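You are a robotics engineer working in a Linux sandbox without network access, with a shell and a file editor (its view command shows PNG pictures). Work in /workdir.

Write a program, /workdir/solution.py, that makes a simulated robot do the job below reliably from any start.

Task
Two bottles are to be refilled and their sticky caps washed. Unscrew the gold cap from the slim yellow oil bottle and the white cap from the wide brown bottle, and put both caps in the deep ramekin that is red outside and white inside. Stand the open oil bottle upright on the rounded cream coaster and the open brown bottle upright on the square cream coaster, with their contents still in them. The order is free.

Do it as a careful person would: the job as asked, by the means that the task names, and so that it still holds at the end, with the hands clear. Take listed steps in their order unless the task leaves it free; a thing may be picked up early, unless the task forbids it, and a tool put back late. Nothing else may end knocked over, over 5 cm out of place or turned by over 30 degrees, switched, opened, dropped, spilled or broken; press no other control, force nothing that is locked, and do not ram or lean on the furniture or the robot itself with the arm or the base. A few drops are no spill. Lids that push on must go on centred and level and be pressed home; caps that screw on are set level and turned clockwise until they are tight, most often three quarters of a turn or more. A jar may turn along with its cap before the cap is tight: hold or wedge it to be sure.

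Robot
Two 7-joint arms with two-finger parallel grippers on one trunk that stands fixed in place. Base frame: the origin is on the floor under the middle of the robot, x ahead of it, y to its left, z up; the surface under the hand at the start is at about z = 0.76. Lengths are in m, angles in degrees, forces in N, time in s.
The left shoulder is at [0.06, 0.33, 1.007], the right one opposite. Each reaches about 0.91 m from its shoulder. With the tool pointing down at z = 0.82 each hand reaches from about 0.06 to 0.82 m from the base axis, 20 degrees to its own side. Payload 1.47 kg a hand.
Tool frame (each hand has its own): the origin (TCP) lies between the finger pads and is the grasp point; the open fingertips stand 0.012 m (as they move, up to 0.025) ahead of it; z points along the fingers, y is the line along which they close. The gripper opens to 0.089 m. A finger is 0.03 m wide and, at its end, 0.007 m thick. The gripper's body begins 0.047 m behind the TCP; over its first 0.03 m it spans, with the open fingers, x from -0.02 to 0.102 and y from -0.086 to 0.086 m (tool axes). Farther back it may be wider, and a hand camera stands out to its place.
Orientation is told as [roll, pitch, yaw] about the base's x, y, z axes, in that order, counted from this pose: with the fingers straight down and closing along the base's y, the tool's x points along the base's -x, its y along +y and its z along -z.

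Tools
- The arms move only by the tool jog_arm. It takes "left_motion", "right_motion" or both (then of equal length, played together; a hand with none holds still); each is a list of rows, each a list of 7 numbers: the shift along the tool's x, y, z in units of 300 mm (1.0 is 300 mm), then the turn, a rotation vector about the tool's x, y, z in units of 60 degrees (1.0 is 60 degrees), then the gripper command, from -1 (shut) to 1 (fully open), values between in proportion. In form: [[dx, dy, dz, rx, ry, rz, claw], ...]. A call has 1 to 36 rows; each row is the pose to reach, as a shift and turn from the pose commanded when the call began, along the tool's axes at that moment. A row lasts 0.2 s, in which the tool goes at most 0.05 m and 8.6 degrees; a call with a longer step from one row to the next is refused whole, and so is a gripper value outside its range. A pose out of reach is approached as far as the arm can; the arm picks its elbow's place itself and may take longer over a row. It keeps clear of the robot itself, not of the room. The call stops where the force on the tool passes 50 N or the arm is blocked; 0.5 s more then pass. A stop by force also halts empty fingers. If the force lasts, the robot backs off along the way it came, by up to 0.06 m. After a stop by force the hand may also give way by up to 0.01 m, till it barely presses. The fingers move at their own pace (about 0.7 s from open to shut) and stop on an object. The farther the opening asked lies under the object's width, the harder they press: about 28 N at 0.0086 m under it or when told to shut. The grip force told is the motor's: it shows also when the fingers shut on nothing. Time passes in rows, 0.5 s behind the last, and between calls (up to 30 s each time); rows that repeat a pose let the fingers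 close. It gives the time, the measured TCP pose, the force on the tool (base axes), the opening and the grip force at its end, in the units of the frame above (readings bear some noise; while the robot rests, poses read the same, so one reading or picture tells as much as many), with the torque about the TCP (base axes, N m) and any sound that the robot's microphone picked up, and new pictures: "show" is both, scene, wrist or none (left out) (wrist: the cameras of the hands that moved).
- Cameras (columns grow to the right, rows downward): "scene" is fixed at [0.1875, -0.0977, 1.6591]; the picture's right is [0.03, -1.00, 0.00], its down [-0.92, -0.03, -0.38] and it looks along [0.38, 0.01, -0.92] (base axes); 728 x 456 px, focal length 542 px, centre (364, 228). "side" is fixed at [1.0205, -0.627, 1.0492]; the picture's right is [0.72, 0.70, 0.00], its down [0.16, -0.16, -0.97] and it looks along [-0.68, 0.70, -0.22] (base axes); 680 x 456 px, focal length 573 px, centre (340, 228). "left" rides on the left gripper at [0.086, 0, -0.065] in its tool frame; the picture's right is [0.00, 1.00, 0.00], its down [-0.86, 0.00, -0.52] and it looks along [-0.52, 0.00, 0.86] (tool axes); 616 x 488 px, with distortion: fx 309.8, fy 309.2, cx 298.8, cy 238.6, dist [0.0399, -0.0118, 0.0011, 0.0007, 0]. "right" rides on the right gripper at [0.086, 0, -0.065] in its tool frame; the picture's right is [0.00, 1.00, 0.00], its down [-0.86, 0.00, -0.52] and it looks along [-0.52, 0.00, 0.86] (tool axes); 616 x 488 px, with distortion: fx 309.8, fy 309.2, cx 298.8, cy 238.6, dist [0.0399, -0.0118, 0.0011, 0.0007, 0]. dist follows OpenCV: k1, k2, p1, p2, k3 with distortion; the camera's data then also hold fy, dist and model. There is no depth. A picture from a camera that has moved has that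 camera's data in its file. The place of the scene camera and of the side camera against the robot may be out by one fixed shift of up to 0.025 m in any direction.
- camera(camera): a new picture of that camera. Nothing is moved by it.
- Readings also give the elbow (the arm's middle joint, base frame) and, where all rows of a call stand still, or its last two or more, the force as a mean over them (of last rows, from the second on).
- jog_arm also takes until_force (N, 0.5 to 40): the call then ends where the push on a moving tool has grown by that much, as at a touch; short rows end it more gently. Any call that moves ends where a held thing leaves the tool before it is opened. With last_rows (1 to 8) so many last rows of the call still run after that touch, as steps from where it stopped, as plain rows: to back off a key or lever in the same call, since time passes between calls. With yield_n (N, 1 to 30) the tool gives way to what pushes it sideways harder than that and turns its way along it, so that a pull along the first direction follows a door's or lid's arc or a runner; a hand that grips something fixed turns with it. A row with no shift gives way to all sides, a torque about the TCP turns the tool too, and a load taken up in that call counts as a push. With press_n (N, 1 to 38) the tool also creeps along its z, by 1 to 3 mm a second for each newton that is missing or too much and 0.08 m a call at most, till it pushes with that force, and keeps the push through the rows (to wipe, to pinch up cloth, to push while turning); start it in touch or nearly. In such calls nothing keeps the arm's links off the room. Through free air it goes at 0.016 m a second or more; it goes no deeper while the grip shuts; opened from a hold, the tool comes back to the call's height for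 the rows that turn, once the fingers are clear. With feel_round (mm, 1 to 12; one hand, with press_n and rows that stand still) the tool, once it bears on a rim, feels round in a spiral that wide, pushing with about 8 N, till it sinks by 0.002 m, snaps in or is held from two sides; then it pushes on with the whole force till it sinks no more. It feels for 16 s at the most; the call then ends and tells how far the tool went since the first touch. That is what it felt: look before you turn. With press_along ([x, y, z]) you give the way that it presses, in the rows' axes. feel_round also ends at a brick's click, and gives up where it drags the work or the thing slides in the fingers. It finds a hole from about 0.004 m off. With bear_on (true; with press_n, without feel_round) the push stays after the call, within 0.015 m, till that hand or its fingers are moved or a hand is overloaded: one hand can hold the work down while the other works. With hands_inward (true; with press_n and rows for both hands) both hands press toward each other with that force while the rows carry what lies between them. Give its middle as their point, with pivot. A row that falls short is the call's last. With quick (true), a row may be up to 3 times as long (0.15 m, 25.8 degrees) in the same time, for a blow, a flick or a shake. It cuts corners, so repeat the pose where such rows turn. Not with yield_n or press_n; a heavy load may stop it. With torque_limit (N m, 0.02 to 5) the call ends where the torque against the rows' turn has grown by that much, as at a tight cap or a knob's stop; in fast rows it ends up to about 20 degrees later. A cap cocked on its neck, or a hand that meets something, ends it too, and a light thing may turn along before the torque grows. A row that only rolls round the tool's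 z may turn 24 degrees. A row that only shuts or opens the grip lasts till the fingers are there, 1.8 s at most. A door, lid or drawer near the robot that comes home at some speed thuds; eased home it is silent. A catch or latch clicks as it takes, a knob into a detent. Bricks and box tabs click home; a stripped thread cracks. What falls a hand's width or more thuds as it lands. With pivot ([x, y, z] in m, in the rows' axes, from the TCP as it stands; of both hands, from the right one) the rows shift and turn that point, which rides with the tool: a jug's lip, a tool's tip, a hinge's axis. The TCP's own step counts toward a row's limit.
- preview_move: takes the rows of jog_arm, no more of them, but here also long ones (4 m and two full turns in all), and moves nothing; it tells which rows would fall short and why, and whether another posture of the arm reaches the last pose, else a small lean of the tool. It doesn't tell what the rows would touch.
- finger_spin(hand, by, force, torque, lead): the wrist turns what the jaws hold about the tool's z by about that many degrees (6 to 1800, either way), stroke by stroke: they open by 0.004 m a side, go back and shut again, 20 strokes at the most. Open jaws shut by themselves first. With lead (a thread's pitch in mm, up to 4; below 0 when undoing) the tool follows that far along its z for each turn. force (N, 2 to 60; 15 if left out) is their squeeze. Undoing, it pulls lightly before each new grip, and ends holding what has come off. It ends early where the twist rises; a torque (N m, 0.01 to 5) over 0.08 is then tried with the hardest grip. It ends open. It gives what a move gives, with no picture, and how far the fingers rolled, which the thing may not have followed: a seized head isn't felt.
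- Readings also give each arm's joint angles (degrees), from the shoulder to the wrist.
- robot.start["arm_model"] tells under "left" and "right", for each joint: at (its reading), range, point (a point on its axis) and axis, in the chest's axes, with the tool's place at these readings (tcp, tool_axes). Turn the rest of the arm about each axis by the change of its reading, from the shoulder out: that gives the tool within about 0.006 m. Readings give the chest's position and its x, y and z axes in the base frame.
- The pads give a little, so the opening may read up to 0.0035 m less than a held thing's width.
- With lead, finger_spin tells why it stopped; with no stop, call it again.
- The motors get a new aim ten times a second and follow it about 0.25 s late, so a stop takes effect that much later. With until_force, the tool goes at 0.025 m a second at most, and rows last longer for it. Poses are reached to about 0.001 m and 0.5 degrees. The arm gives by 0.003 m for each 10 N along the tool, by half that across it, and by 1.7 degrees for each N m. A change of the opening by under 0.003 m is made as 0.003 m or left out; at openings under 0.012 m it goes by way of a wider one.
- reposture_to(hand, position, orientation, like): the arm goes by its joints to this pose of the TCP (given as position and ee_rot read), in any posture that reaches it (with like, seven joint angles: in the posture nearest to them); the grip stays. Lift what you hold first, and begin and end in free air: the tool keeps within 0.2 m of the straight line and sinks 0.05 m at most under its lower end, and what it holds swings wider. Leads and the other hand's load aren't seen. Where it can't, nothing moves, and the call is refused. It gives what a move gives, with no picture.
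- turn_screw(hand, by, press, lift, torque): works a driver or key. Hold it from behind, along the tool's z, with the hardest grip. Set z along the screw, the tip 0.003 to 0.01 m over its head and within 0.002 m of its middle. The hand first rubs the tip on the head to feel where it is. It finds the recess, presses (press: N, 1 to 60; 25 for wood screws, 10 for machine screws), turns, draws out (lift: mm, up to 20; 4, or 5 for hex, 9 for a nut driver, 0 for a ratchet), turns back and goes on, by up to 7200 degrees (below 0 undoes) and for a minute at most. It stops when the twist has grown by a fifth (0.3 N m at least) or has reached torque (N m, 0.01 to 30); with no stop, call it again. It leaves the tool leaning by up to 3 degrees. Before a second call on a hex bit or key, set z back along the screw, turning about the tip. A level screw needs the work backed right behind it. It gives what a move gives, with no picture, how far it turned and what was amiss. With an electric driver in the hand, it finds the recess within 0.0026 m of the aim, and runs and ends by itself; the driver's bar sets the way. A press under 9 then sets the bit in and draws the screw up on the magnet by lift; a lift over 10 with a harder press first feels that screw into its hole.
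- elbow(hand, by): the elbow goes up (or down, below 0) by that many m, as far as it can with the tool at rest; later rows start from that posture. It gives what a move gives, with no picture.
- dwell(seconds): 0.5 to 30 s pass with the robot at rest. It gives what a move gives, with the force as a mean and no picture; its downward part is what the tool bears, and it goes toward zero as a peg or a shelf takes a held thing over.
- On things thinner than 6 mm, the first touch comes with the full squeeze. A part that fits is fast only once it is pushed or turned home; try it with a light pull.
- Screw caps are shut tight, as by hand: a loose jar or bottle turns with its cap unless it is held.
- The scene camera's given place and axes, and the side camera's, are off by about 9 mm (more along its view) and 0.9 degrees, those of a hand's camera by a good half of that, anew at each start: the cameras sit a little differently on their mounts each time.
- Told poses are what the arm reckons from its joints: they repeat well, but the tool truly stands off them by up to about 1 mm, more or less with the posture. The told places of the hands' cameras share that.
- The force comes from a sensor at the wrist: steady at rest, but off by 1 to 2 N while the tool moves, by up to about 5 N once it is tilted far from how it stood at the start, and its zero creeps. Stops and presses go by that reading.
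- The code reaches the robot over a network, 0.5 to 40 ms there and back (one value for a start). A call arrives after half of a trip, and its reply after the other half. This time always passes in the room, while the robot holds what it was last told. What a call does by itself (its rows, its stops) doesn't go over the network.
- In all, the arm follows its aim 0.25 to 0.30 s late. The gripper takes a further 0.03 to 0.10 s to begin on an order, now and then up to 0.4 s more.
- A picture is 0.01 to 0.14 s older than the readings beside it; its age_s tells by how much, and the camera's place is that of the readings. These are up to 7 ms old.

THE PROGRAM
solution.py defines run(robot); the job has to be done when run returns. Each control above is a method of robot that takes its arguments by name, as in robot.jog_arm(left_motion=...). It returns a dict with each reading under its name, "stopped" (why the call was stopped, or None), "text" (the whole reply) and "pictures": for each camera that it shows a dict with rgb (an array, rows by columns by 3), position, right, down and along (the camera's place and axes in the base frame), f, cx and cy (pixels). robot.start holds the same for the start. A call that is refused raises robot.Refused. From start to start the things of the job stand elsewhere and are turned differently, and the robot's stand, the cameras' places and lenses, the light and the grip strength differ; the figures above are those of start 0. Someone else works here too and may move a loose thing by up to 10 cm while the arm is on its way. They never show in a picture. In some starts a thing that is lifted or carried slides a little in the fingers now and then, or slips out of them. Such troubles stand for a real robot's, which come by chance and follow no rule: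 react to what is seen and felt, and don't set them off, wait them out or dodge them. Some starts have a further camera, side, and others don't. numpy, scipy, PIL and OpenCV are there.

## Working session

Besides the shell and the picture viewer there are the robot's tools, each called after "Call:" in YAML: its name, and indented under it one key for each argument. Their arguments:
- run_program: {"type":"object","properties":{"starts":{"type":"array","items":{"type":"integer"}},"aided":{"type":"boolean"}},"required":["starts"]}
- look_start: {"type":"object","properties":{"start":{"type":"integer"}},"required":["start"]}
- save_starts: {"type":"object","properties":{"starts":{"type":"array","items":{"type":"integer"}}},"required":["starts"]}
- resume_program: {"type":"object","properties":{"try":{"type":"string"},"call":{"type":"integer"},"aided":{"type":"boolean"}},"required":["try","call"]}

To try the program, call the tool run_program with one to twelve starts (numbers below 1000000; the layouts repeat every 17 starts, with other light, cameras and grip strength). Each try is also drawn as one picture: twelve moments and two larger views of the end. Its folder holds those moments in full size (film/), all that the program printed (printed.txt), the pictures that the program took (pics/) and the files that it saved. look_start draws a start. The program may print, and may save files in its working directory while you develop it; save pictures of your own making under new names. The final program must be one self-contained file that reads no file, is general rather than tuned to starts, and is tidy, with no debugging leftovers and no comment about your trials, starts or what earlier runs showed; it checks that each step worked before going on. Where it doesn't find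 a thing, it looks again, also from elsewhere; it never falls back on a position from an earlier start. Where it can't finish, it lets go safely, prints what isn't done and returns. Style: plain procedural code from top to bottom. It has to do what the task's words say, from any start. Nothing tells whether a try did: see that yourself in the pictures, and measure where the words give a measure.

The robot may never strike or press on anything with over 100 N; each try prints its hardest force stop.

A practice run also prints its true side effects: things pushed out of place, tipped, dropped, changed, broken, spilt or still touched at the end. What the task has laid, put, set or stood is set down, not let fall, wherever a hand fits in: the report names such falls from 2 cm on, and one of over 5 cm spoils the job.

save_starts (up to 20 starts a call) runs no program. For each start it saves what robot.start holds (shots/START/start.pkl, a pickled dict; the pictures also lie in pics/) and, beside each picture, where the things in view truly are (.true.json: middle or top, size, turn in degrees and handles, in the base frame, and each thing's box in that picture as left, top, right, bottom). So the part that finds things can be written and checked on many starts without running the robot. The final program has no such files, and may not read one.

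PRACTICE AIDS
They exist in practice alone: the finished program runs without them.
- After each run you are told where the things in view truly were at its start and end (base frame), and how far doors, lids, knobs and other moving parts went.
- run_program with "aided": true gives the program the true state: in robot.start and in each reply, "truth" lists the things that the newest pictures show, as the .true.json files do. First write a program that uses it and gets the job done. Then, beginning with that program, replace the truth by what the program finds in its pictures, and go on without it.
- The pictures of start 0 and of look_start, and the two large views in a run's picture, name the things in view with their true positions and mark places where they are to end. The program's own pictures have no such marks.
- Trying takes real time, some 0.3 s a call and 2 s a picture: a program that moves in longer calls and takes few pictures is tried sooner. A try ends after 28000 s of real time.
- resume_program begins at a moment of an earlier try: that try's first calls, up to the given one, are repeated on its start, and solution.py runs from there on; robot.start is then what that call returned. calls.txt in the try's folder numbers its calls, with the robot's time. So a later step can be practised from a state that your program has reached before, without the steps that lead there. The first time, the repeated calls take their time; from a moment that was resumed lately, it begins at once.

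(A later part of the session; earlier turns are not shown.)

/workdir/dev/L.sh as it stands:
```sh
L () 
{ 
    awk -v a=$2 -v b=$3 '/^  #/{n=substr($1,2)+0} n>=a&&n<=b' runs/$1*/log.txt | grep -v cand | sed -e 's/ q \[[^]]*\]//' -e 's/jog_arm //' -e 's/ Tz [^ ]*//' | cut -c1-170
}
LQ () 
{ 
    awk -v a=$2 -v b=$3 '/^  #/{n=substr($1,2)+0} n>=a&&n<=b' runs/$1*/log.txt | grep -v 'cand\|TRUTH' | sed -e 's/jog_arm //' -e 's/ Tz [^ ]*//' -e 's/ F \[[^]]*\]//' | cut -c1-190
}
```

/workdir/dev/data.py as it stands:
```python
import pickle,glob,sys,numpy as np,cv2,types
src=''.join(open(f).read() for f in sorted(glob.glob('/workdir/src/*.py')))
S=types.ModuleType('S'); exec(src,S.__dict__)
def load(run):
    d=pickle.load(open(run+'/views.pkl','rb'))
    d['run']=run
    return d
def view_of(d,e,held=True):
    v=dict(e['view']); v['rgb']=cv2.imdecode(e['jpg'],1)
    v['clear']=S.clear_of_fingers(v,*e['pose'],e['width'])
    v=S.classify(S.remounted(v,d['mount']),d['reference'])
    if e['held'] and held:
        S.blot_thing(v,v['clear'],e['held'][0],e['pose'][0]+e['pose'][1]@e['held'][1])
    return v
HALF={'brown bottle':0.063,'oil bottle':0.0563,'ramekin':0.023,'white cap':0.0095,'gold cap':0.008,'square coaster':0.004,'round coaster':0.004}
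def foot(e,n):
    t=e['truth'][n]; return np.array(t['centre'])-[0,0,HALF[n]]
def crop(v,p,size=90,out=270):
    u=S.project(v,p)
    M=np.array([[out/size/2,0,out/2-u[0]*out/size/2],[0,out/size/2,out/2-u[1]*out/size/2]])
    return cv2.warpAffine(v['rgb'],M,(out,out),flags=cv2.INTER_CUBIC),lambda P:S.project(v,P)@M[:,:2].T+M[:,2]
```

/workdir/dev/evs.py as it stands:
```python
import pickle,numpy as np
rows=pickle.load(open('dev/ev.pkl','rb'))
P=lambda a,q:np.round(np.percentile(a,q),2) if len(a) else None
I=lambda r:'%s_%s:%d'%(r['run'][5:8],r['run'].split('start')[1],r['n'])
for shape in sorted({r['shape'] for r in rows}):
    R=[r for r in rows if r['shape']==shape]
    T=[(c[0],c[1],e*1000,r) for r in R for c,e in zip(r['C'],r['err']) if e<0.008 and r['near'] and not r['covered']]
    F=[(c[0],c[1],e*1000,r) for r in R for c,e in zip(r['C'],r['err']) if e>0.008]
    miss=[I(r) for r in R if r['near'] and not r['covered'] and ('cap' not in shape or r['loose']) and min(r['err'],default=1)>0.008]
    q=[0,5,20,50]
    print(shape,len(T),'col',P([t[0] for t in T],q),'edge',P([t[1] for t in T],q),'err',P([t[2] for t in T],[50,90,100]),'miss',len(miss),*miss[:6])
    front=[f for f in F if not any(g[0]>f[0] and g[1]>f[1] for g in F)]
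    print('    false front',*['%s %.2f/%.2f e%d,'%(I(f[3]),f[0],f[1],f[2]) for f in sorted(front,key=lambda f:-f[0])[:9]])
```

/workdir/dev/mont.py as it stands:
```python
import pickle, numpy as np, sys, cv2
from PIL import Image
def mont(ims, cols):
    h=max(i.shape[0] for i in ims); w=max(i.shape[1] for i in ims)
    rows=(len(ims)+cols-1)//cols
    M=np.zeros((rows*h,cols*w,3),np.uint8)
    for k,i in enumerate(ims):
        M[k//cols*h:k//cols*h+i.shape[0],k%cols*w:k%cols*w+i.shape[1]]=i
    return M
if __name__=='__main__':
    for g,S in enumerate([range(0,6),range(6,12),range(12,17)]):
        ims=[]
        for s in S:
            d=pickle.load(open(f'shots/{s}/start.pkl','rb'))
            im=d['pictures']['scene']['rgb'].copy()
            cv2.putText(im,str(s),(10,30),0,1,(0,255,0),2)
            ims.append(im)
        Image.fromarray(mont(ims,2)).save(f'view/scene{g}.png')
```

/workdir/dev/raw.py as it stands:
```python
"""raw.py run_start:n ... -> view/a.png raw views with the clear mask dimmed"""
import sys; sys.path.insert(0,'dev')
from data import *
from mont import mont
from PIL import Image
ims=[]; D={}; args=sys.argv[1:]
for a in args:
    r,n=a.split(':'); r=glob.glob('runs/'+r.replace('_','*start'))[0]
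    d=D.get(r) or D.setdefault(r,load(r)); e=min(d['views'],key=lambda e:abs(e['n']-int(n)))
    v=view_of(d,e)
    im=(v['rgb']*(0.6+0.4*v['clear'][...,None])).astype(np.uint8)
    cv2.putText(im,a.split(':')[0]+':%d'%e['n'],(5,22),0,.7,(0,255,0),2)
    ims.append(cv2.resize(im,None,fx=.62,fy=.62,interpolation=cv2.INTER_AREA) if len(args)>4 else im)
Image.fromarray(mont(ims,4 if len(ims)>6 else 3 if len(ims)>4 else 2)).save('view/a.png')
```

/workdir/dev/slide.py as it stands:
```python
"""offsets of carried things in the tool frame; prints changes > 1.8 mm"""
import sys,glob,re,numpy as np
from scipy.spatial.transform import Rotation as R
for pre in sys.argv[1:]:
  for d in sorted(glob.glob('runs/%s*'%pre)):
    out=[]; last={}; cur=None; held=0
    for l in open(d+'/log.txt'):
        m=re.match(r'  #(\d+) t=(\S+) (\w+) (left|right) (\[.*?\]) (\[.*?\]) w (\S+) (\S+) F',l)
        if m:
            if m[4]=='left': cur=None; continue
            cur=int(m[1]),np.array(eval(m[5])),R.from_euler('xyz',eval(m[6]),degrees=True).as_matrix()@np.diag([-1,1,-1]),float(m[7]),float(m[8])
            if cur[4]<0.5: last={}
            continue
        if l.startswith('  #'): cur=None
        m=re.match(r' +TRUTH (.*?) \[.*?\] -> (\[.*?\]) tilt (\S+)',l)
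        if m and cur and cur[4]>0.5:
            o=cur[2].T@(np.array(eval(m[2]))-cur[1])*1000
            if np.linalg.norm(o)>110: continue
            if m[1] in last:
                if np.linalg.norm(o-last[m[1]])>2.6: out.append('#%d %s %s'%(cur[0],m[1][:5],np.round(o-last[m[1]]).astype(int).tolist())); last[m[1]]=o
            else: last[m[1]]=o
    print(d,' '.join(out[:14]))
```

Call:
run_program:
  starts: [68,69,70]
  aided: true

```text
start 68: the program ran to its end; ended at 764 s after 520 calls; force stops 0; side effects: vitamins/cap is still touched; picture: runs/018_start68/film.png
truly, at the start (base frame, m): oil bottle middle [0.621, 0.071, 0.816], turned -26.0 degrees; lid middle [0.621, 0.071, 0.868], turned -26.0 degrees; ramekin middle [0.494, -0.141, 0.783], turned -24.0 degrees; vitamin bottle middle [0.722, 0.059, 0.823], turned -96.0 degrees; lid middle [0.722, 0.059, 0.88], turned -96.0 degrees; round clay coaster middle [0.69, -0.223, 0.764], turned -30.0 degrees; square clay coaster middle [0.473, -0.269, 0.764], turned 164.0 degrees; used paper towel middle [0.394, 0.247, 0.765], its own corners [[0.346, 0.277, 0.763], [0.392, 0.19, 0.765], [0.442, 0.216, 0.763], [0.397, 0.304, 0.764]], 100% lying open; used paper towel middle [0.384, 0.271, 0.77], its own corners [[0.34, 0.333, 0.769], [0.402, 0.195, 0.768], [0.429, 0.209, 0.771], [0.367, 0.347, 0.771]], 90% lying open; wheel head middle [0.458, 0.396, 0.841], turned -90.0 degrees; wheel speed dial middle [0.462, 0.331, 0.799], turned to 0.0 degrees (shut 0.0, open 180.0); clear plastic film middle [0.438, 0.051, 0.773], its own corners [[0.354, 0.121, 0.76], [0.341, 0.001, 0.76], [0.522, -0.019, 0.76], [0.536, 0.098, 0.76]], 99% lying open; clear parts tray middle [0.436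, 0.045, 0.769], turned -90.0 degrees; instruction leaflet middle [0.427, 0.039, 0.76], its own corners [[0.338, 0.097, 0.76], [0.358, -0.041, 0.76], [0.516, -0.018, 0.76], [0.496, 0.12, 0.76]], 100% lying open; splash pan middle [0.458, 0.396, 0.827], turned -79.0 degrees; vase shaping guide middle [0.416, 0.317, 0.767], turned -90.0 degrees
truly, at the end (base frame, m): oil bottle middle [0.693, -0.221, 0.824], turned -53.0 degrees; lid middle [0.492, -0.142, 0.776], turned 0.0 degrees; ramekin middle [0.494, -0.141, 0.783], turned -24.0 degrees; vitamin bottle middle [0.468, -0.273, 0.831], turned -114.0 degrees; lid middle [0.489, -0.144, 0.835], turned -122.0 degrees; round clay coaster middle [0.69, -0.223, 0.764], turned -30.0 degrees; square clay coaster middle [0.473, -0.269, 0.764], turned 164.0 degrees; vitamin tablet middle [0.466, -0.257, 0.774], turned -108.0 degrees; vitamin tablet middle [0.48, -0.263, 0.774], turned -108.0 degrees; vitamin tablet middle [0.469, -0.273, 0.774], turned -108.0 degrees; clear parts tray middle [0.436, 0.045, 0.769], turned -90.0 degrees; instruction leaflet middle [0.427, 0.039, 0.76], its own corners [[0.338, 0.097, 0.76], [0.358, -0.041, 0.76], [0.516, -0.018, 0.76], [0.496, 0.12, 0.76]], 100% lying open; clear plastic film middle [0.438, 0.051, 0.773], its own corners [[0.354, 0.121, 0.76], [0.341, 0.001, 0.76], [0.522, -0.019, 0.76], [0.536, 0.098, 0.76]], 99% lying open; wheel head middle [0.458, 0.396, 0.841], turned -90.0 degrees; splash pan middle [0.458, 0.396, 0.827], turned -79.0 degrees; mini pottery wheel middle [0.458, 0.396, 0.796], turned -79.0 degrees
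truly, parts that move: wheel speed dial turns from 0 (shut) to 180 (open) degrees: 0 at the start, 0 to 0 on the way, 0 at the end; tea light carton lid turns from 0 (shut) to 170 (open) degrees: -0 at the start, -0 to -0 on the way, -0 at the end
Trouble: the white cap does not come off
**k)
  File "solution.py", line 1181, in cap_to_ramekin
    if job.held and put_in_ramekin(job):
                    ~~~~~~~~~~~~~~^^^^^
  File "solution.py", line 1331, in g
    r=f(*a,**k)
  File "solution.py", line 1157, in put_in_ramekin
    move(job, 'right', lowest, step=0.004, until_force=3)
    ~~~~^^^^^^^^^^^^^^^^^^^^^^^^^^^^^^^^^^^^^^^^^^^^^^^^^
  File "solution.py", line 488, in move
    note(job, job.robot.jog_arm(**{hand + '_motion': rows}, **options))
              ~~~~~~~~~~~~~~~~~^^^^^^^^^^^^^^^^^^^^^^^^^^^^^^^^^^^^^^^
  File "solution.py", line 1308, in g
    if _N[0]>520: raise RuntimeError('too long')
                  ^^^^^^^^^^^^^^^^^^^^^^^^^^^^^^
RuntimeError: too long

start 69: the program ran to its end; ended at 742 s after 411 calls; force stops 0; side effects: none; picture: runs/018_start69/film.png
truly, at the start (base frame, m): oil bottle middle [0.579, 0.08, 0.816], turned -102.0 degrees; lid middle [0.579, 0.08, 0.868], turned -102.0 degrees; ramekin middle [0.55, -0.055, 0.783], turned -70.0 degrees; vitamin bottle middle [0.672, 0.059, 0.823], turned -96.0 degrees; lid middle [0.672, 0.059, 0.88], turned -96.0 degrees; round clay coaster middle [0.405, -0.075, 0.764], turned -80.0 degrees; square clay coaster middle [0.742, -0.216, 0.764], turned 54.0 degrees; clay mould tube middle [0.521, 0.245, 0.784], turned -90.0 degrees; wheel speed dial middle [0.412, 0.331, 0.799], turned to 0.0 degrees (shut 0.0, open 180.0); torn foil strip middle [0.594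, 0.312, 0.832], turned -90.0 degrees; clear plastic film middle [0.388, 0.051, 0.773], its own corners [[0.304, 0.121, 0.76], [0.291, 0.001, 0.76], [0.472, -0.019, 0.76], [0.486, 0.098, 0.76]], 99% lying open; wheel head middle [0.408, 0.396, 0.841], turned -90.0 degrees; used paper towel middle [0.344, 0.247, 0.765], its own corners [[0.296, 0.278, 0.763], [0.341, 0.19, 0.765], [0.392, 0.216, 0.763], [0.347, 0.304, 0.764]], 100% lying open; cardboard box middle [0.426, 0.336, 0.801], turned -71.0 degrees; clay press cap middle [0.596, 0.333, 0.848], turned -71.0 degrees; clear parts tray middle [0.386, 0.045, 0.769], turned -90.0 degrees
truly, at the end (base frame, m): oil bottle middle [0.481, -0.16, 0.816], turned -116.0 degrees; lid middle [0.398, -0.014, 0.772], turned 179.0 degrees; ramekin middle [0.55, -0.055, 0.783], turned -70.0 degrees; vitamin bottle middle [0.742, -0.214, 0.831], turned -121.0 degrees; lid middle [0.55, -0.055, 0.777], turned -151.0 degrees; round clay coaster middle [0.405, -0.075, 0.764], turned -80.0 degrees; square clay coaster middle [0.742, -0.216, 0.764], turned 54.0 degrees; wheel head middle [0.408, 0.396, 0.841], turned -90.0 degrees; splash pan middle [0.408, 0.396, 0.827], turned -79.0 degrees; mini pottery wheel middle [0.408, 0.396, 0.796], turned -79.0 degrees; wheel speed dial middle [0.412, 0.331, 0.799], turned to 0.0 degrees (shut 0.0, open 180.0); clay lump middle [0.571, 0.424, 0.86]; cardboard box middle [0.426, 0.336, 0.801], turned -71.0 degrees; clay comb middle [0.34, 0.394, 0.764], turned -90.0 degrees; smeared foil scrap middle [0.291, 0.379, 0.764], its own corners [[0.269, 0.407, 0.763], [0.275, 0.347, 0.763], [0.313, 0.351, 0.763], [0.307, 0.411, 0.763]], 100% lying open; bowl shaping guide middle [0.381, 0.332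, 0.767], turned -90.0 degrees
truly, parts that move: wheel speed dial turns from 0 (shut) to 180 (open) degrees: 0 at the start, 0 to 0 on the way, 0 at the end; tea light carton lid turns from 0 (shut) to 170 (open) degrees: -0 at the start, -0 to -0 on the way, -0 at the end
Trouble: the gold cap does not come off
Trouble: the gold cap does not come off
Trouble: the gold cap does not come off
Not done: the oil bottle is still shut

start 70: the program ran to its end; ended at 466 s after 262 calls; force stops 0; side effects: none; picture: runs/018_start70/film.png
truly, at the start (base frame, m): oil bottle middle [0.566, 0.084, 0.816], turned -26.0 degrees; lid middle [0.566, 0.084, 0.868], turned -26.0 degrees; ramekin middle [0.329, -0.117, 0.783], turned 74.0 degrees; vitamin bottle middle [0.689, -0.153, 0.823], turned -168.0 degrees; lid middle [0.689, -0.153, 0.88], turned -168.0 degrees; round clay coaster middle [0.443, -0.339, 0.764], turned -137.0 degrees; square clay coaster middle [0.728, -0.272, 0.764], turned -5.0 degrees; clear plastic film middle [0.388, 0.051, 0.773], its own corners [[0.304, 0.121, 0.76], [0.291, 0.001, 0.76], [0.472, -0.019, 0.76], [0.486, 0.098, 0.76]], 99% lying open; clear parts tray middle [0.386, 0.045, 0.769], turned -90.0 degrees; instruction leaflet middle [0.377, 0.039, 0.76], its own corners [[0.288, 0.097, 0.76], [0.308, -0.041, 0.76], [0.466, -0.018, 0.76], [0.446, 0.12, 0.76]], 100% lying open; used paper towel middle [0.344, 0.247, 0.765], its own corners [[0.296, 0.277, 0.763], [0.342, 0.19, 0.765], [0.392, 0.216, 0.763], [0.347, 0.304, 0.764]], 100% lying open; used paper towel middle [0.334, 0.271, 0.77], its own corners [[0.29, 0.333, 0.769], [0.352, 0.195, 0.768], [0.379, 0.209, 0.771], [0.317, 0.347, 0.771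]], 90% lying open; clay mould tube middle [0.521, 0.245, 0.784], turned -90.0 degrees; wheel speed dial middle [0.412, 0.331, 0.799], turned to 0.0 degrees (shut 0.0, open 180.0); cardboard box middle [0.426, 0.336, 0.801], turned -71.0 degrees; wheel head middle [0.408, 0.396, 0.841], turned -90.0 degrees
truly, at the end (base frame, m): oil bottle middle [0.442, -0.341, 0.824], turned -69.0 degrees; lid middle [0.329, -0.106, 0.795], turned 34.0 degrees; ramekin middle [0.33, -0.118, 0.783], turned 74.0 degrees; vitamin bottle middle [0.729, -0.271, 0.831], turned -162.0 degrees; lid middle [0.328, -0.12, 0.777], turned -135.0 degrees; round clay coaster middle [0.443, -0.339, 0.764], turned -137.0 degrees; square clay coaster middle [0.728, -0.272, 0.764], turned -5.0 degrees; wheel head middle [0.408, 0.396, 0.841], turned -90.0 degrees; splash pan middle [0.408, 0.396, 0.827], turned -79.0 degrees; mini pottery wheel middle [0.408, 0.396, 0.796], turned -79.0 degrees; power station handle middle [0.493, 0.67, 0.964], turned to 80.0 degrees (shut 0.0, open 90.0); wheel speed dial middle [0.412, 0.331, 0.799], turned to 0.0 degrees (shut 0.0, open 180.0); orange paint pot middle [0.439, 0.685, 0.917], turned -90.0 degrees; small paintbrush middle [0.463, 0.671, 0.91], turned 3.0 degrees; clay lump middle [0.571, 0.423, 0.86]; cardboard box middle [0.426, 0.336, 0.801], turned -71.0 degrees
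truly, parts that move: wheel speed dial turns from 0 (shut) to 180 (open) degrees: 0 at the start, 0 to 0 on the way, 0 at the end; power station handle turns from 0 (shut) to 90 (open) degrees: 80 at the start, 80 to 80 on the way, 80 at the end; tea light carton lid turns from 0 (shut) to 170 (open) degrees: -0 at the start, -0 to -0 on the way, -0 at the end
```

```bash
cd /workdir; python3 dev/brief.py 018 | cut -c1-900
```

```text
== runs/018_start68 move_b#20 
INJECT drop brown bottle [0.721 0.057 0.791] [carry_to False#27] [carry_to_coaster False#27] no:brown#31 ERR:brown#33(-74.3,-234.5) no:brown#35 move_b#35 no:brown#37 no:brown#39 ERR:brown#41(-44.4,-219.1) no:brown#43 no:brown#45 no:brown#47 ERR:brown#49(-34.,-214.3) no:brown#51 no:brown#53 no:brown#55 ERR:brown#57(-30.3,-213.5) no:brown#59 no:brown#61 no:brown#63 ERR:brown#65(-29.2,-212.9) no:brown#67 [pick_up False#67] no:brown#69 ERR:brown#71(-29.5,-212.5) no:brown#73 move_b#73 no:brown#75 no:brown#77 ERR:brown#79(-29.2,-212.) no:brown#81 no:brown#83 no:brown#85 ERR:brown#87(-28.4,-212.5) no:brown#89 no:brown#91 no:brown#93 ERR:brown#95(-28.9,-211.7) no:brown#97 no:brown#99 no:brown#101 ERR:brown#103(-28.6,-212.5) no:brown#105 [pick_up False#105] no:brown#107 ERR:brown#109(-28.4,-213.1) no:brown#111 move_b#111 no:brown#113 no:brown#115 ERR:brown#117(-28.5,-212.3) no:brown#119 no:brown#
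INJECT drop oil bottle [0.621 0.072 0.785] [carry_to False#271] move_b#277 steady#289 unscre#295 
INJECT drop gold cap [ 0.621 -0.1    0.889] steady#333 unscre#339 put_in#352 [roomiest_roll 30#352] 
   #361 MOVED gold cap [0.492, -0.142, 0.791] -> [0.492, -0.142, 0.776] tilt 0
 move_b#374 no:round#386 no:round#406 [left_undone (the brown bottle is still shut)#406] no:brown#412 no:brown#414 no:brown#416 move_b#433 no:squar#445 steady#450 unscre#456 
INJECT drop white cap [ 0.47  -0.271  0.906] steady#494 unscre#500 put_in#513 
Traceback (most recent call last): 
RuntimeError: too long 

== runs/018_start69 move_b#20 steady#32 unscre#38 put_in#72 
INJECT drop white cap [ 0.549 -0.056  0.822] [put_in_ramekin False#82] move_b#92 no:squar#104 
INJECT drop brown bottle [ 0.742 -0.214  0.789] move_b#113 steady#125 unscre#131 put_in#165 
INJECT drop gold cap [ 0.481 -0.16   0.888] [put_in_ramekin False#169] ERR:oil#172(2.,3.9) move_b#172 ERR:oil#174(2.1,4.4) [pick_up False#178] ERR:oil#180(2.6,4.3) move_b#180 ERR:oil#182(2.3,4.2) [pick_up False#186] ERR:oil#188(2.9,3.9) move_b#188 ERR:oil#190(2.4,3.9) [pick_up False#194] ERR:oil#196(2.3,4.6) move_b#196 ERR:oil#198(1.6,4.1) [pick_up False#202] ERR:oil#204(2.6,4.4) move_b#204 ERR:oil#206(2.1,4.4) [pick_up False#210] ERR:oil#212(3.2,4.3) move_b#212 ERR:oil#214(2.4,4.1) [pick_up False#218] ERR:oil#220(1.4,3.9) move_b#220 ERR:oil#222(1.1,4.1) [pick_up False#226] let_go#226 no:squar#244 [left_undone (the oil bottle is still shut)#246] ERR:oil#250(1.6,3.8) move_b#250 ERR:oil#252(1.4,3.8) [pick_up False#256] ERR:oil#258(1.7,3.6) move_b#258 [pick_up False#264] ERR:oil#266(2.,4.1) move_b#266 ERR:oil#268(1.,3.6) [pick_up False#272] ERR:oil#274(1.6,3.6) move_b#274 ERR:oil#276(1.1,3.
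   #304 MOVED gold cap [0.485, -0.151, 0.872] -> [0.398, -0.014, 0.772] tilt 90
 move_b#306 [pick_up False#312] let_go#312 no:squar#330 [left_undone (the oil bottle is still shut)#332] move_b#336 [pick_up False#342] move_b#344 [pick_up False#350] move_b#352 [pick_up False#358] move_b#360 [pick_up False#366] move_b#368 [pick_up False#374] move_b#376 [pick_up False#382] move_b#384 [pick_up False#390] let_go#390 no:squar#408 [left_undone (the oil bottle is still shut)#410]
== runs/018_start70 move_b#20 steady#32 unscre#38 
INJECT drop white cap [ 0.639 -0.319  0.899] steady#76 unscre#82 put_in#95 [roomiest_roll 30#95] 
   #104 MOVED white cap [0.328, -0.123, 0.789] -> [0.328, -0.12, 0.777] tilt 0
 move_b#117 no:squar#129 move_b#138 no:round#150 move_b#155 
INJECT drop oil bottle [ 0.353 -0.336  0.786] [carry_to False#165] [carry_to_coaster False#165] move_b#169 no:round#181 steady#186 unscre#192 put_in#226 [roomiest_roll 60#226] 
INJECT drop gold cap [ 0.334 -0.148  0.89 ] [put_in_ramekin False#234] no:squar#257 no:round#257
```

```bash
cd /workdir && awk '/^  #/{n=substr($1,2)+0} n>=22&&n<=41' runs/018_start68/log.txt | sed -e 's/ q \[[^]]*\]//' -e 's/jog_arm //' -e 's/ Tz [^ ]*//' | cut -c1-190; python3 dev/show.py brown 018_68:31 018_68:33w 018_68:20 018_68:35w
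```

```text
  #22 camera right
    cand brown bottle 0.67 0.56 [0.722 0.058] | 0.31 0.15 [0.694 0.002] | 0.39 0.21 [0.588 0.036]
    find brown bottle 1 True [0.7217, 0.058] err [-0.3 -1. ]
  #23 t=63.7 right [0.7162, 0.0547, 0.8939] [0.1, 23.9, -149.4] w 0.0728 0.1 F [-1.1, 1.9, 0.0] {'until_force': 4}  
  #24 t=65.3 right [0.716, 0.0547, 0.894] [0.1, 23.9, -149.4] w 0.0444 28.1 F [-1.0, 1.9, 0.2]   
< pick_up True
> carry_to_coaster
> carry_to [0.3829, -0.2827]
    route [0.7213, 0.0576] ([0.56, -0.22], 0.008) [0.3829, -0.2827]
  #25 t=67.0 right [0.716, 0.0545, 0.9262] [0.1, 24.0, -149.4] w 0.0444 27.8 F [-0.9, 2.0, -0.4]   
      TRUTH brown bottle [0.722, 0.059, 0.823] -> [0.722, 0.059, 0.856] tilt 1
      TRUTH white cap [0.722, 0.058, 0.88] -> [0.722, 0.058, 0.913] tilt 1
INJECT drop brown bottle [0.721 0.057 0.791]
  #27 t=73.5 right [0.5537, -0.2217, 0.9263] [-0.3, 23.9, -167.8] w 0.0 21.8 F [-1.1, 2.1, -0.3]   
      TRUTH brown bottle [0.722, 0.059, 0.856] -> [0.722, 0.058, 0.823] tilt 0
      TRUTH white cap [0.722, 0.058, 0.913] -> [0.722, 0.058, 0.88] tilt 0
< carry_to False
< carry_to_coaster False
  #28 t=75.3 right [0.5538, -0.2218, 0.9262] [-0.2, 23.9, -167.8] w 0.0731 0.0 F [-0.9, 2.2, -0.3]   
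  #29 t=76.2 right [0.5345, -0.2258, 0.9685] [-0.2, 23.9, -167.8] w 0.0731 0.1 F [-0.7, 2.1, -0.2]   
< move_bottle None
> locate brown bottle
  #30 t=77.5 right [0.529, -0.2268, 0.9555] [0.2, 0.2, -167.6] w 0.0731 0.1 F [-0.6, 0.0, 0.2]   
  #31 camera right
    cand brown bottle 0.50 0.20 [ 0.539 -0.162] | 0.34 0.20 [ 0.543 -0.24 ] | 0.25 0.18 [ 0.594 -0.24 ] | 0.40 0.16 [ 0.5   -0.099]
    find brown bottle 1 False [0.5594, -0.2198] 
  #32 t=79.6 right [0.5047, -0.1198, 1.0303] [0.2, 10.1, -154.4] w 0.0731 0.1 F [-0.6, 1.0, -0.1]   
  #33 camera right
    cand brown bottle 0.44 0.23 [ 0.506 -0.21 ] | 0.50 0.23 [ 0.505 -0.125] | 0.48 0.32 [ 0.648 -0.176] | 0.51 0.16 [ 0.562 -0.363]
    find brown bottle 1 True [0.6477, -0.1765] err [ -74.3 -234.5]
  #34 t=81.6 right [0.6174, -0.1838, 0.9558] [0.2, 0.0, -165.1] w 0.0731 0.0 F [-0.4, 0.4, 0.4]   
  #35 camera right
    cand brown bottle 
    find brown bottle 1 False [0.6477, -0.1765] 
< locate [0.6477, -0.1765]
> plan_station brown bottle
    route [0.472, -0.2697] ([0.472, -0.2697], 0.008) [0.472, -0.2697]
< plan_station ([0.472, -0.2697], (-40.51, [59.5617, -15.2945, -0.861, 133.3537, -78.9619, 16.1206, -92.3395]))
> move_bottle brown bottle [0.472, -0.2697]
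> pick_up brown bottle 0
  #36 t=83.5 right [0.6483, -0.176, 0.9618] [0.3, 0.0, -165.2] w 0.0731 0.1 F [-0.4, -0.2, 0.1]   
  #37 camera right
    cand brown bottle 0.40 0.22 [ 0.707 -0.188] | 0.28 0.21 [ 0.649 -0.133] | 0.35 0.24 [ 0.596 -0.215] | 0.27 0.12 [ 0.59  -0.067]
    find brown bottle 1 False [0.6477, -0.1765] 
> locate brown bottle
  #38 t=84.9 right [0.6172, -0.1847, 0.9553] [0.4, 0.1, -165.1] w 0.0731 0.1 F [0.2, -0.3, 0.4]   
  #39 camera right
    cand brown bottle 0.40 0.20 [ 0.692 -0.194] | 0.28 0.19 [ 0.636 -0.141] | 0.35 0.23 [ 0.585 -0.218] | 0.33 0.25 [ 0.576 -0.151]
    find brown bottle 1 False [0.6477, -0.1765] 
  #40 t=87.0 right [0.5893, -0.0778, 1.0305] [0.2, 9.9, -154.3] w 0.0731 0.1 F [-0.3, 0.8, -0.2]   
  #41 camera right
    cand brown bottle 0.47 0.33 [ 0.678 -0.161] | 0.62 0.19 [ 0.528 -0.114] | 0.27 0.18 [ 0.607 -0.104]
    find brown bottle 1 True [0.6776, -0.1611] err [ -44.4 -219.1]
```

View /workdir/view/a.png

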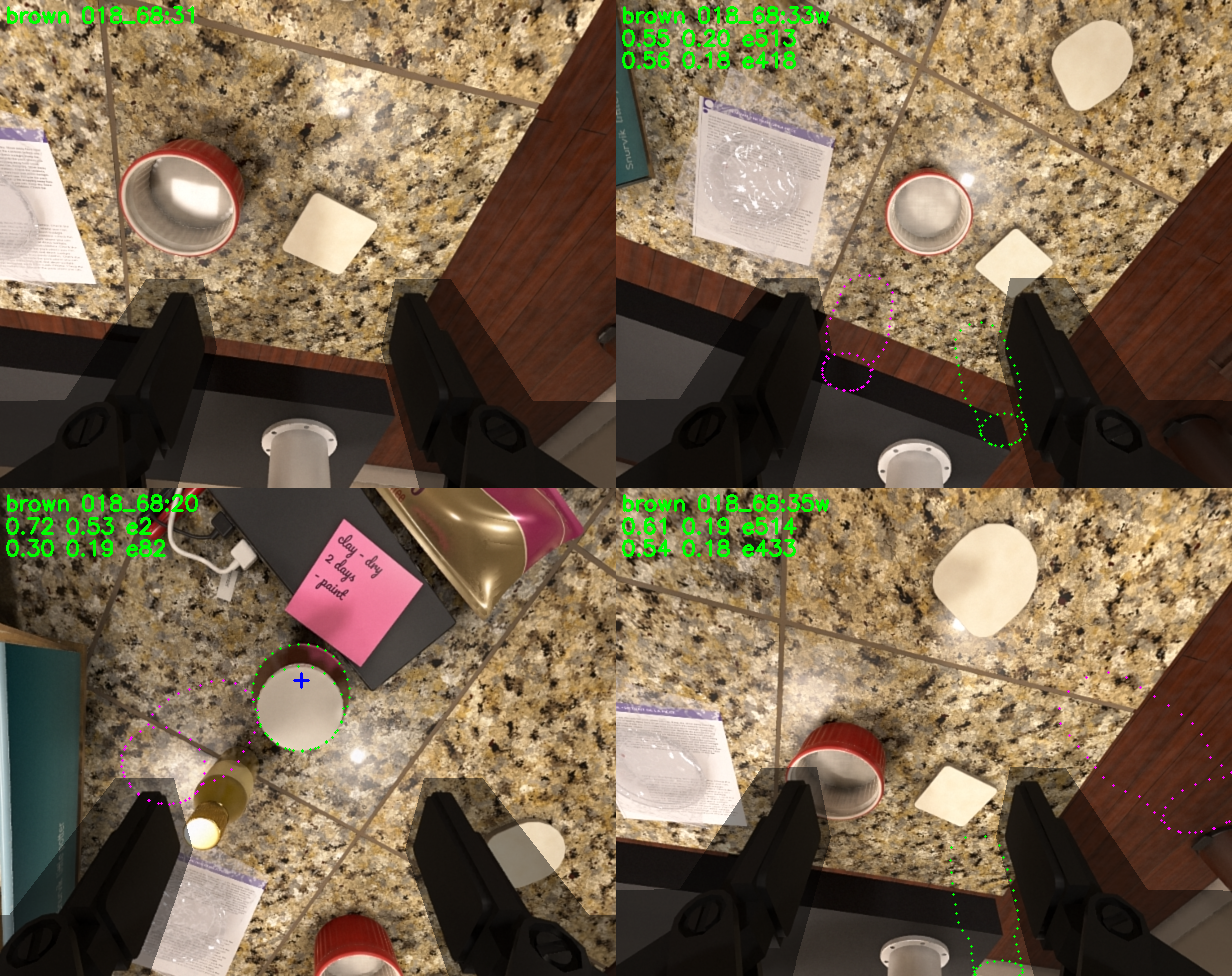

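```bash
cd /workdir && awk '/^  #/{n=substr($1,2)+0} n>=160&&n<=180' runs/018_start69/log.txt | sed -e 's/ q \[[^]]*\]//' -e 's/jog_arm //' -e 's/ Tz [^ ]*//' | cut -c1-190; . dev/L.sh; L 018_start69 300 312; python3 dev/raw.py 018_69:172 018_69:174 018_69:306 018_69:308
```

```text
  #160 t=284.0 dwell right [0.4811, -0.1611, 0.8977] [0.1, 0.1, -144.5] w 0.0237 27.8 F [-0.6, -1.5, -0.5]   
  #161 t=286.0 right [0.4813, -0.1604, 0.9177] [0.0, 0.1, -144.5] w 0.0237 27.7 F [-0.2, -0.1, 0.0] {'until_force': 4}  
      TRUTH gold cap [0.482, -0.161, 0.876] -> [0.482, -0.16, 0.896] tilt 0
< unscrew None
  #162 t=287.6 left [0.4766, -0.1613, 0.8199] [0.0, -59.9, -4.5] w 0.0888 0.0 F [0.1, -0.1, -0.1]   
  #163 t=290.2 left [0.3484, -0.1503, 0.9595] [0.2, -59.9, -4.7] w 0.0888 0.1 F [0.1, -0.2, 0.0]   
  #164 t=291.8 left [0.31, -0.1053, 1.0899] [0.1, -59.9, -4.7] w 0.0888 0.1 F [0.2, -0.4, -0.3]   
  #165 t=294.4 reposture_to left [0.33, 0.4203, 1.1205] [-0.1, 0.0, 25.1] w 0.0888 0.1 F [-0.6, -0.1, 0.3]   
< open_bottle None
> put_in_ramekin
> roomiest_roll ramekin [0.5497, -0.0546, 0.8099] 0 0.0237
< roomiest_roll 0
INJECT drop gold cap [ 0.481 -0.16   0.888]
  #167 t=298.3 right [0.4815, -0.161, 0.9498] [0.0, 0.2, -144.5] w 0.0 22.6 F [0.1, -0.2, 0.0]   
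      TRUTH gold cap [0.482, -0.16, 0.896] -> [0.485, -0.156, 0.875] tilt 45
  #168 t=299.5 right [0.5234, -0.0686, 0.9499] [-0.1, -0.3, -151.0] w 0.0 22.6 F [0.2, 0.1, 0.0]   
  #169 t=300.4 right [0.5234, -0.069, 0.92] [-0.2, -0.2, -150.9] w 0.0 22.9 F [-0.1, 0.1, 0.1]   
< put_in_ramekin False
> open_bottle oil bottle
> locate oil bottle
  #170 t=301.4 right [0.5236, -0.0693, 0.9494] [-0.2, -0.2, -150.9] w 0.0 22.4 F [-0.3, 0.1, -0.6]   
  #171 t=302.8 right [0.4539, -0.1718, 0.9547] [-0.1, 0.2, -158.2] w 0.0 23.0 F [0.0, -0.2, 0.0]   
  #172 camera right
    cand oil bottle 1.02 0.29 [ 0.483 -0.158]
    cand oil bottle 0.95 0.32 [ 0.48  -0.162]
    find oil bottle 1 True [0.483, -0.1581] err [2.  3.9]
< locate [0.483, -0.1581]
> plan_station oil bottle
    route [0.42, -0.2] ([0.4126, -0.1377], 0.008) [0.4052, -0.0754]
< plan_station ([0.42, -0.2], (-40.83, [57.7102, -34.4614, 2.4391, 149.9592, -68.7699, 16.7245, -101.1516]))
> move_bottle oil bottle [0.42, -0.2]
> pick_up oil bottle 0
  #173 t=305.7 right [0.482, -0.1578, 0.9495] [-0.1, 0.0, -158.2] w 0.052 0.0 F [0.1, 0.1, -0.1]   
  #174 camera right
    cand oil bottle 0.98 0.31 [ 0.483 -0.158]
    cand oil bottle 0.92 0.24 [ 0.48  -0.162]
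    find oil bottle 1 True [0.4831, -0.1576] err [2.1 4.4]
  #175 t=309.9 right [0.4824, -0.1575, 0.8844] [-0.1, -0.1, -158.2] w 0.052 0.2 F [0.1, 0.2, -0.1] {'until_force': 4}  
  #176 t=311.5 right [0.4824, -0.1576, 0.8852] [-0.1, 0.0, -158.2] w 0.0275 27.9 F [-0.1, 0.1, 0.0]   
  #177 t=313.1 right [0.4823, -0.1576, 0.8852] [-0.1, 0.0, -158.2] w 0.052 0.0 F [-0.2, 0.1, 0.1]   
  #178 t=314.3 right [0.4823, -0.1578, 0.9496] [-0.1, 0.0, -158.2] w 0.052 0.0 F [-0.5, 0.2, -0.2]   
< pick_up False
< move_bottle None
> locate oil bottle
  #179 t=315.2 right [0.4552, -0.1682, 0.9549] [-0.1, 0.0, -158.2] w 0.052 0.1 F [0.0, 0.0, 0.0]   
  #180 camera right
    cand oil bottle 1.00 0.30 [ 0.484 -0.158]
    cand oil bottle 0.94 0.24 [ 0.48  -0.162]
    find oil bottle 1 True [0.4836, -0.1577] err [2.6 4.3]
< locate [0.4836, -0.1577]
> plan_station oil bottle
    route [0.42, -0.2] ([0.4126, -0.1377], 0.008) [0.4052, -0.0754]
< plan_station ([0.42, -0.2], (-40.83, [57.7102, -34.4614, 2.4391, 149.9592, -68.7699, 16.7245, -101.1516]))
> move_bottle oil bottle [0.42, -0.2]
> pick_up oil bottle 0
  #300 t=524.0 left [0.4815, -0.1598, 0.8219] [0.7, -60.5, -4.6] w 0.0888 0.1 F [-0.3, 0.2, -0.3]   
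      TRUTH gold cap [0.486, -0.15, 0.872] -> [0.485, -0.152, 0.872] tilt 65
  #301 t=526.6 left [0.3528, -0.1497, 0.9594] [0.9, -60.6, -4.9] w 0.0888 0.0 F [-0.4, 0.1, -0.3]   
  #302 t=528.8 left [0.3147, -0.1056, 1.0895] [0.8, -60.6, -4.8] w 0.0888 0.1 F [-0.4, 0.1, 0.0]   
  #303 t=531.3 reposture_to left [0.3299, 0.4201, 1.1201] [-0.2, 0.1, 25.0] w 0.0888 0.0 F [-0.8, -0.2, 0.4]   
> locate oil bottle
  #304 t=532.5 right [0.4831, -0.1573, 0.9503] [0.0, -0.1, 135.9] w 0.036 0.2 F [0.2, 0.4, 0.5]   
      TRUTH oil bottle [0.48, -0.161, 0.817] -> [0.481, -0.16, 0.816] tilt 0
      MOVED gold cap [0.485, -0.151, 0.872] -> [0.398, -0.014, 0.772] tilt 90
      TRUTH gold cap [0.485, -0.151, 0.872] -> [0.398, -0.014, 0.772] tilt 90
  #305 t=534.9 right [0.4554, -0.1688, 0.9551] [0.1, 0.0, -157.8] w 0.036 0.0 F [-0.4, -0.1, -0.1]   
  #306 camera right
    find oil bottle 1 True [0.4804, -0.1605] err [-0.6 -0.5]
< locate [0.4804, -0.1605]
> plan_station oil bottle
    route [0.42, -0.2] ([0.4125, -0.1375], 0.008) [0.4049, -0.0751]
< plan_station ([0.42, -0.2], (-40.83, [57.7102, -34.4614, 2.4391, 149.9592, -68.7699, 16.7245, -101.1516]))
> move_bottle oil bottle [0.42, -0.2]
> pick_up oil bottle 0
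  #307 t=537.7 right [0.4807, -0.1601, 0.9493] [0.1, -0.1, -158.5] w 0.052 0.0 F [0.0, 0.1, 0.0]   
  #308 camera right
    find oil bottle 1 True [0.4803, -0.1605] err [-0.7 -0.5]
  #309 t=541.9 right [0.48, -0.1602, 0.885] [0.1, -0.1, -158.4] w 0.052 0.0 F [0.0, 0.1, -0.2] {'until_force': 4}  
  #310 t=543.5 right [0.48, -0.1601, 0.8851] [0.1, -0.1, -158.4] w 0.0176 27.7 F [-0.1, 0.0, -0.1]   
  #311 t=545.1 right [0.48, -0.1601, 0.8852] [0.1, -0.1, -158.4] w 0.052 0.0 F [-0.3, 0.0, -0.1]   
  #312 t=546.3 right [0.4798, -0.1603, 0.9497] [0.1, -0.1, -158.5] w 0.052 0.0 F [-0.2, 0.0, -0.2]   
< pick_up False
< move_bottle None
> let_go_safely
```

View /workdir/view/a.png

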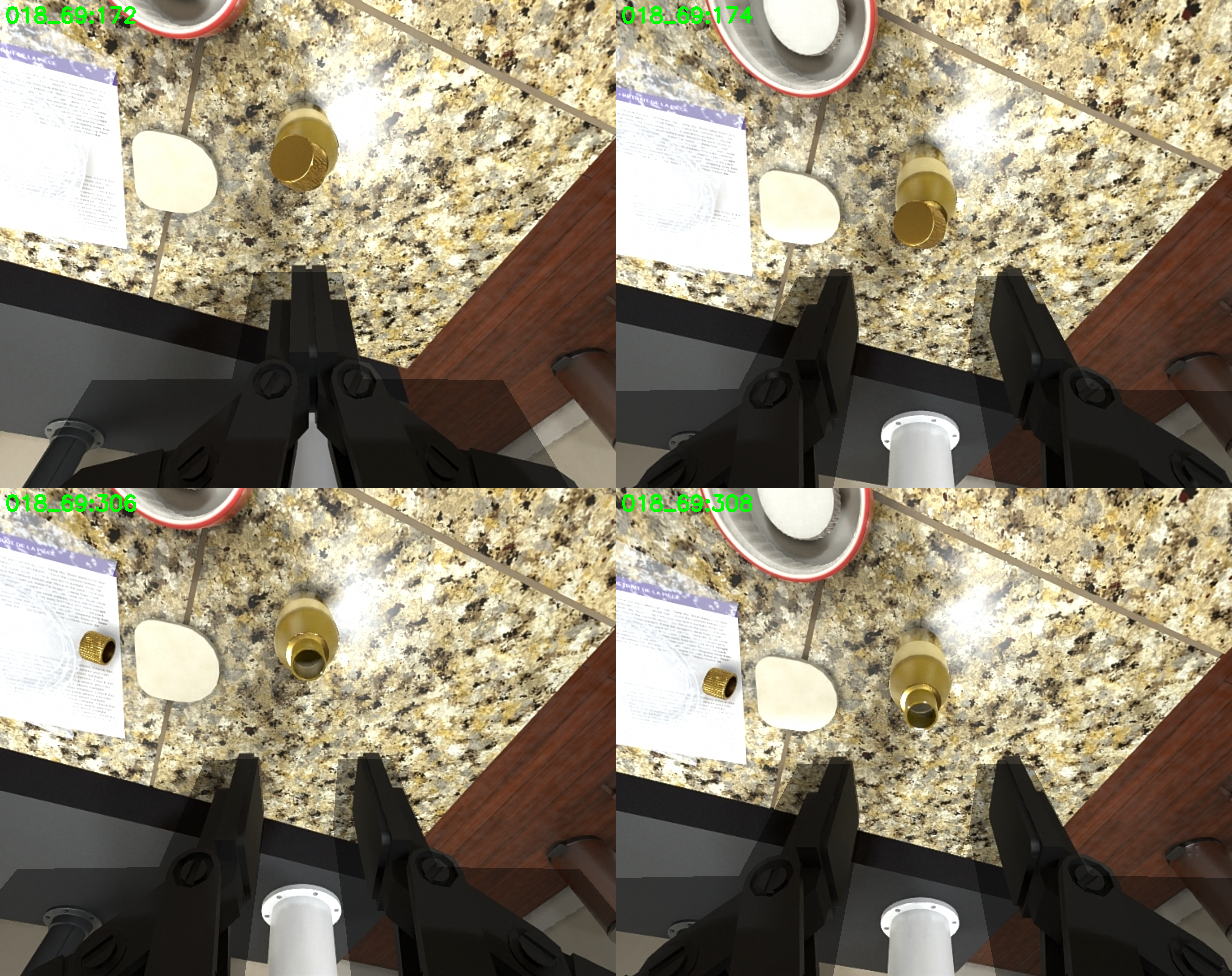

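```bash
cd /workdir && python3 dev/brief.py 010_start10 | cut -c1-1500 | head -20; python3 dev/slide.py 008 009 010 011 012 | awk 'NF>1'
```

```text
== runs/010_start10 move_b#18 no:squar#30 steady#35 unscre#41 put_in#78 no:ramek#83 
   #86 MOVED white cap [0.606, -0.164, 0.787] -> [0.606, -0.164, 0.777] tilt 0
 no:ramek#93 no:ramek#95 no:ramek#97 move_b#117 no:round#129 steady#134 unscre#140 put_in#177 [roomiest_roll -30#177] no:ramek#180 no:ramek#182 no:ramek#184 no:ramek#186 
   #193 STOP stopped in row 5 (right hand): the held thing left the tool; the commanded pose is now the measured one {'heard': 'thud'}
 no:ramek#205 no:ramek#207 no:ramek#209 [lies_in_ramekin False#229] no:gold#231 no:gold#233 no:gold#235 PICKCAP#249 [roomiest_roll -30#249] put_in#254 no:ramek#258 no:ramek#260 no:ramek#262 no:ramek#264 no:ramek#281 no:ramek#283 no:ramek#285 no:ramek#287 no:ramek#304 no:ramek#306 no:ramek#308 no:ramek#310 no:ramek#327 no:ramek#329 no:ramek#331 no:ramek#333 
   #342 STOP stopped in row 4 (right hand): the held thing left the tool; the commanded pose is now the measured one {'heard': 'thud'}
 no:ramek#352 no:ramek#354 no:ramek#356 [lies_in_ramekin False#376] PICKCAP#378 put_in#383 no:ramek#387 no:ramek#389 no:ramek#391 no:ramek#393 no:ramek#410 no:ramek#412 no:ramek#414 no:ramek#416 no:ramek#433 no:ramek#435 no:ramek#437 no:ramek#439 no:ramek#456 no:ramek#458 no:ramek#460 no:ramek#462 no:ramek#479 no:ramek#481 no:ramek#483 no:ramek#485 let_go#499 set_as#499 no:squar#520 no:round#520 no:ramek#524 no:ramek#526 no:ramek#528 no:ramek#548 no:ramek#550 no:ramek#552 [lies_in_ramekin False#572] [left_undone (the gold cap is not in the ramekin)#572] no:ramek#574 no:ramek#576 no:ramek#578 [lies_in_ramekin False#598] PICKCAP#600 [roomiest_roll 90#600] put_in#605 no:ramek#609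 no:ramek#611 no:ramek#613 no:ramek#615 no:ramek#632 no:ramek#634 no:ramek#636 no:ramek#638 no:ramek#655 no:ramek#657 no:ramek#659 no:ramek#661 no:ramek#678 no:ramek#680 no:ramek#682 no:ramek#684 no:ramek#701 no:ramek#703 no:ramek#705 no:ramek#707 let_go#721 set_as#721 no:squar#742 no:round#742 no:ramek#746 no:ramek#748 no:ramek#750 no:ramek#770 no:ramek#772 no:ramek#774 [lies_in_ramekin False#794] [left_undone (the gold cap is not in the ramekin)#794] no:ramek#796 no:ramek#798 no:ramek#800 [lies_in_ramekin False#820] PICKCAP#822 [roomiest_roll 90#822] ERR:gold#825(-0.4,4.) put_in#827 no:ramek#831 no:ramek#833 no:ramek#835 no:ramek#837 no:ramek#854 no:ramek#856 no:ramek#858 no:ramek#860 no:ramek#877 no:ramek#879 no:ramek#881 no:ramek#883 no:ramek#900 no:ramek#902 no:ramek#904 no:ramek#906 no:ramek#923 no
runs/008_start0 #176 gold  [0, 0, -4]Traceback (most recent call last):
  File "/workdir/dev/slide.py", line 7, in <module>
    for l in open(d+'/log.txt'):
             ~~~~^^^^^^^^^^^^^^
FileNotFoundError: [Errno 2] No such file or directory: 'runs/009_start0/log.txt'
```

```bash
cd /workdir && time python3 dev/ev.py 012,015,016,017 brown,oil,ramekin && python3 dev/evs.py
```

```text
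brown bottle 146 col [0.53 0.64 0.76 0.84] edge [0.36 0.39 0.43 0.46] err [0.95 1.83 3.47] miss 0
    false front 016_61:16 0.92/0.13 e434, 017_62:40 0.90/0.21 e154, 016_61:16 0.79/0.22 e451, 017_63:16 0.76/0.23 e420, 012_32:16 0.75/0.23 e432, 017_73:16 0.74/0.25 e392, 016_58:16 0.63/0.26 e21, 012_22:40 0.51/0.39 e99,
oil bottle 178 col [0.55 0.72 0.86 0.91] edge [0.26 0.29 0.31 0.35] err [1.3  2.43 4.26] miss 2 012_21:83 012_22:10
    false front 012_32:16 0.87/0.24 e8, 012_22:10 0.72/0.25 e22, 012_27:40 0.61/0.27 e131, 016_60:16 0.55/0.27 e14, 017_66:16 0.48/0.29 e72,
open brown bottle 119 col [0.3  0.51 0.67 0.83] edge [0.19 0.31 0.34 0.37] err [1.02 2.24 4.81] miss 3 016_55:190 016_61:115 017_64:190
    false front 017_62:201 1.08/0.17 e151, 017_62:168 1.05/0.18 e396, 012_32:212 0.92/0.19 e522, 012_21:116 0.83/0.21 e285, 015_52:208 0.61/0.22 e488, 015_54:91 0.55/0.22 e36, 017_64:120 0.52/0.25 e27, 015_51:121 0.30/0.27 e380,
open oil bottle 115 col [0.5  0.61 0.71 0.78] edge [0.22 0.26 0.3  0.32] err [1.13 2.21 7.06] miss 6 012_32:224 012_33:218 015_53:195 016_58:186 016_60:198 017_67:212
    false front 017_66:201 0.90/0.20 e8, 012_33:218 0.81/0.26 e10, 017_67:212 0.80/0.27 e11, 015_53:195 0.78/0.27 e10, 016_59:204 0.46/0.28 e234, 012_33:214 0.38/0.30 e176, 017_62:189 0.37/0.30 e273, 017_67:208 0.35/0.30 e174,
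ramekin 203 col [0.6  0.82 1.   1.07] edge [0.25 0.29 0.32 0.36] err [1.11 2.51 5.47] miss 0
    false front 017_64:186 0.68/0.26 e12, 017_67:18 0.55/0.26 e87, 017_67:20 0.54/0.27 e88, 015_54:10 0.41/0.28 e174, 017_73:10 0.26/0.29 e222,
real	8m9.620s
user	14m52.414s
sys	0m53.223s
```

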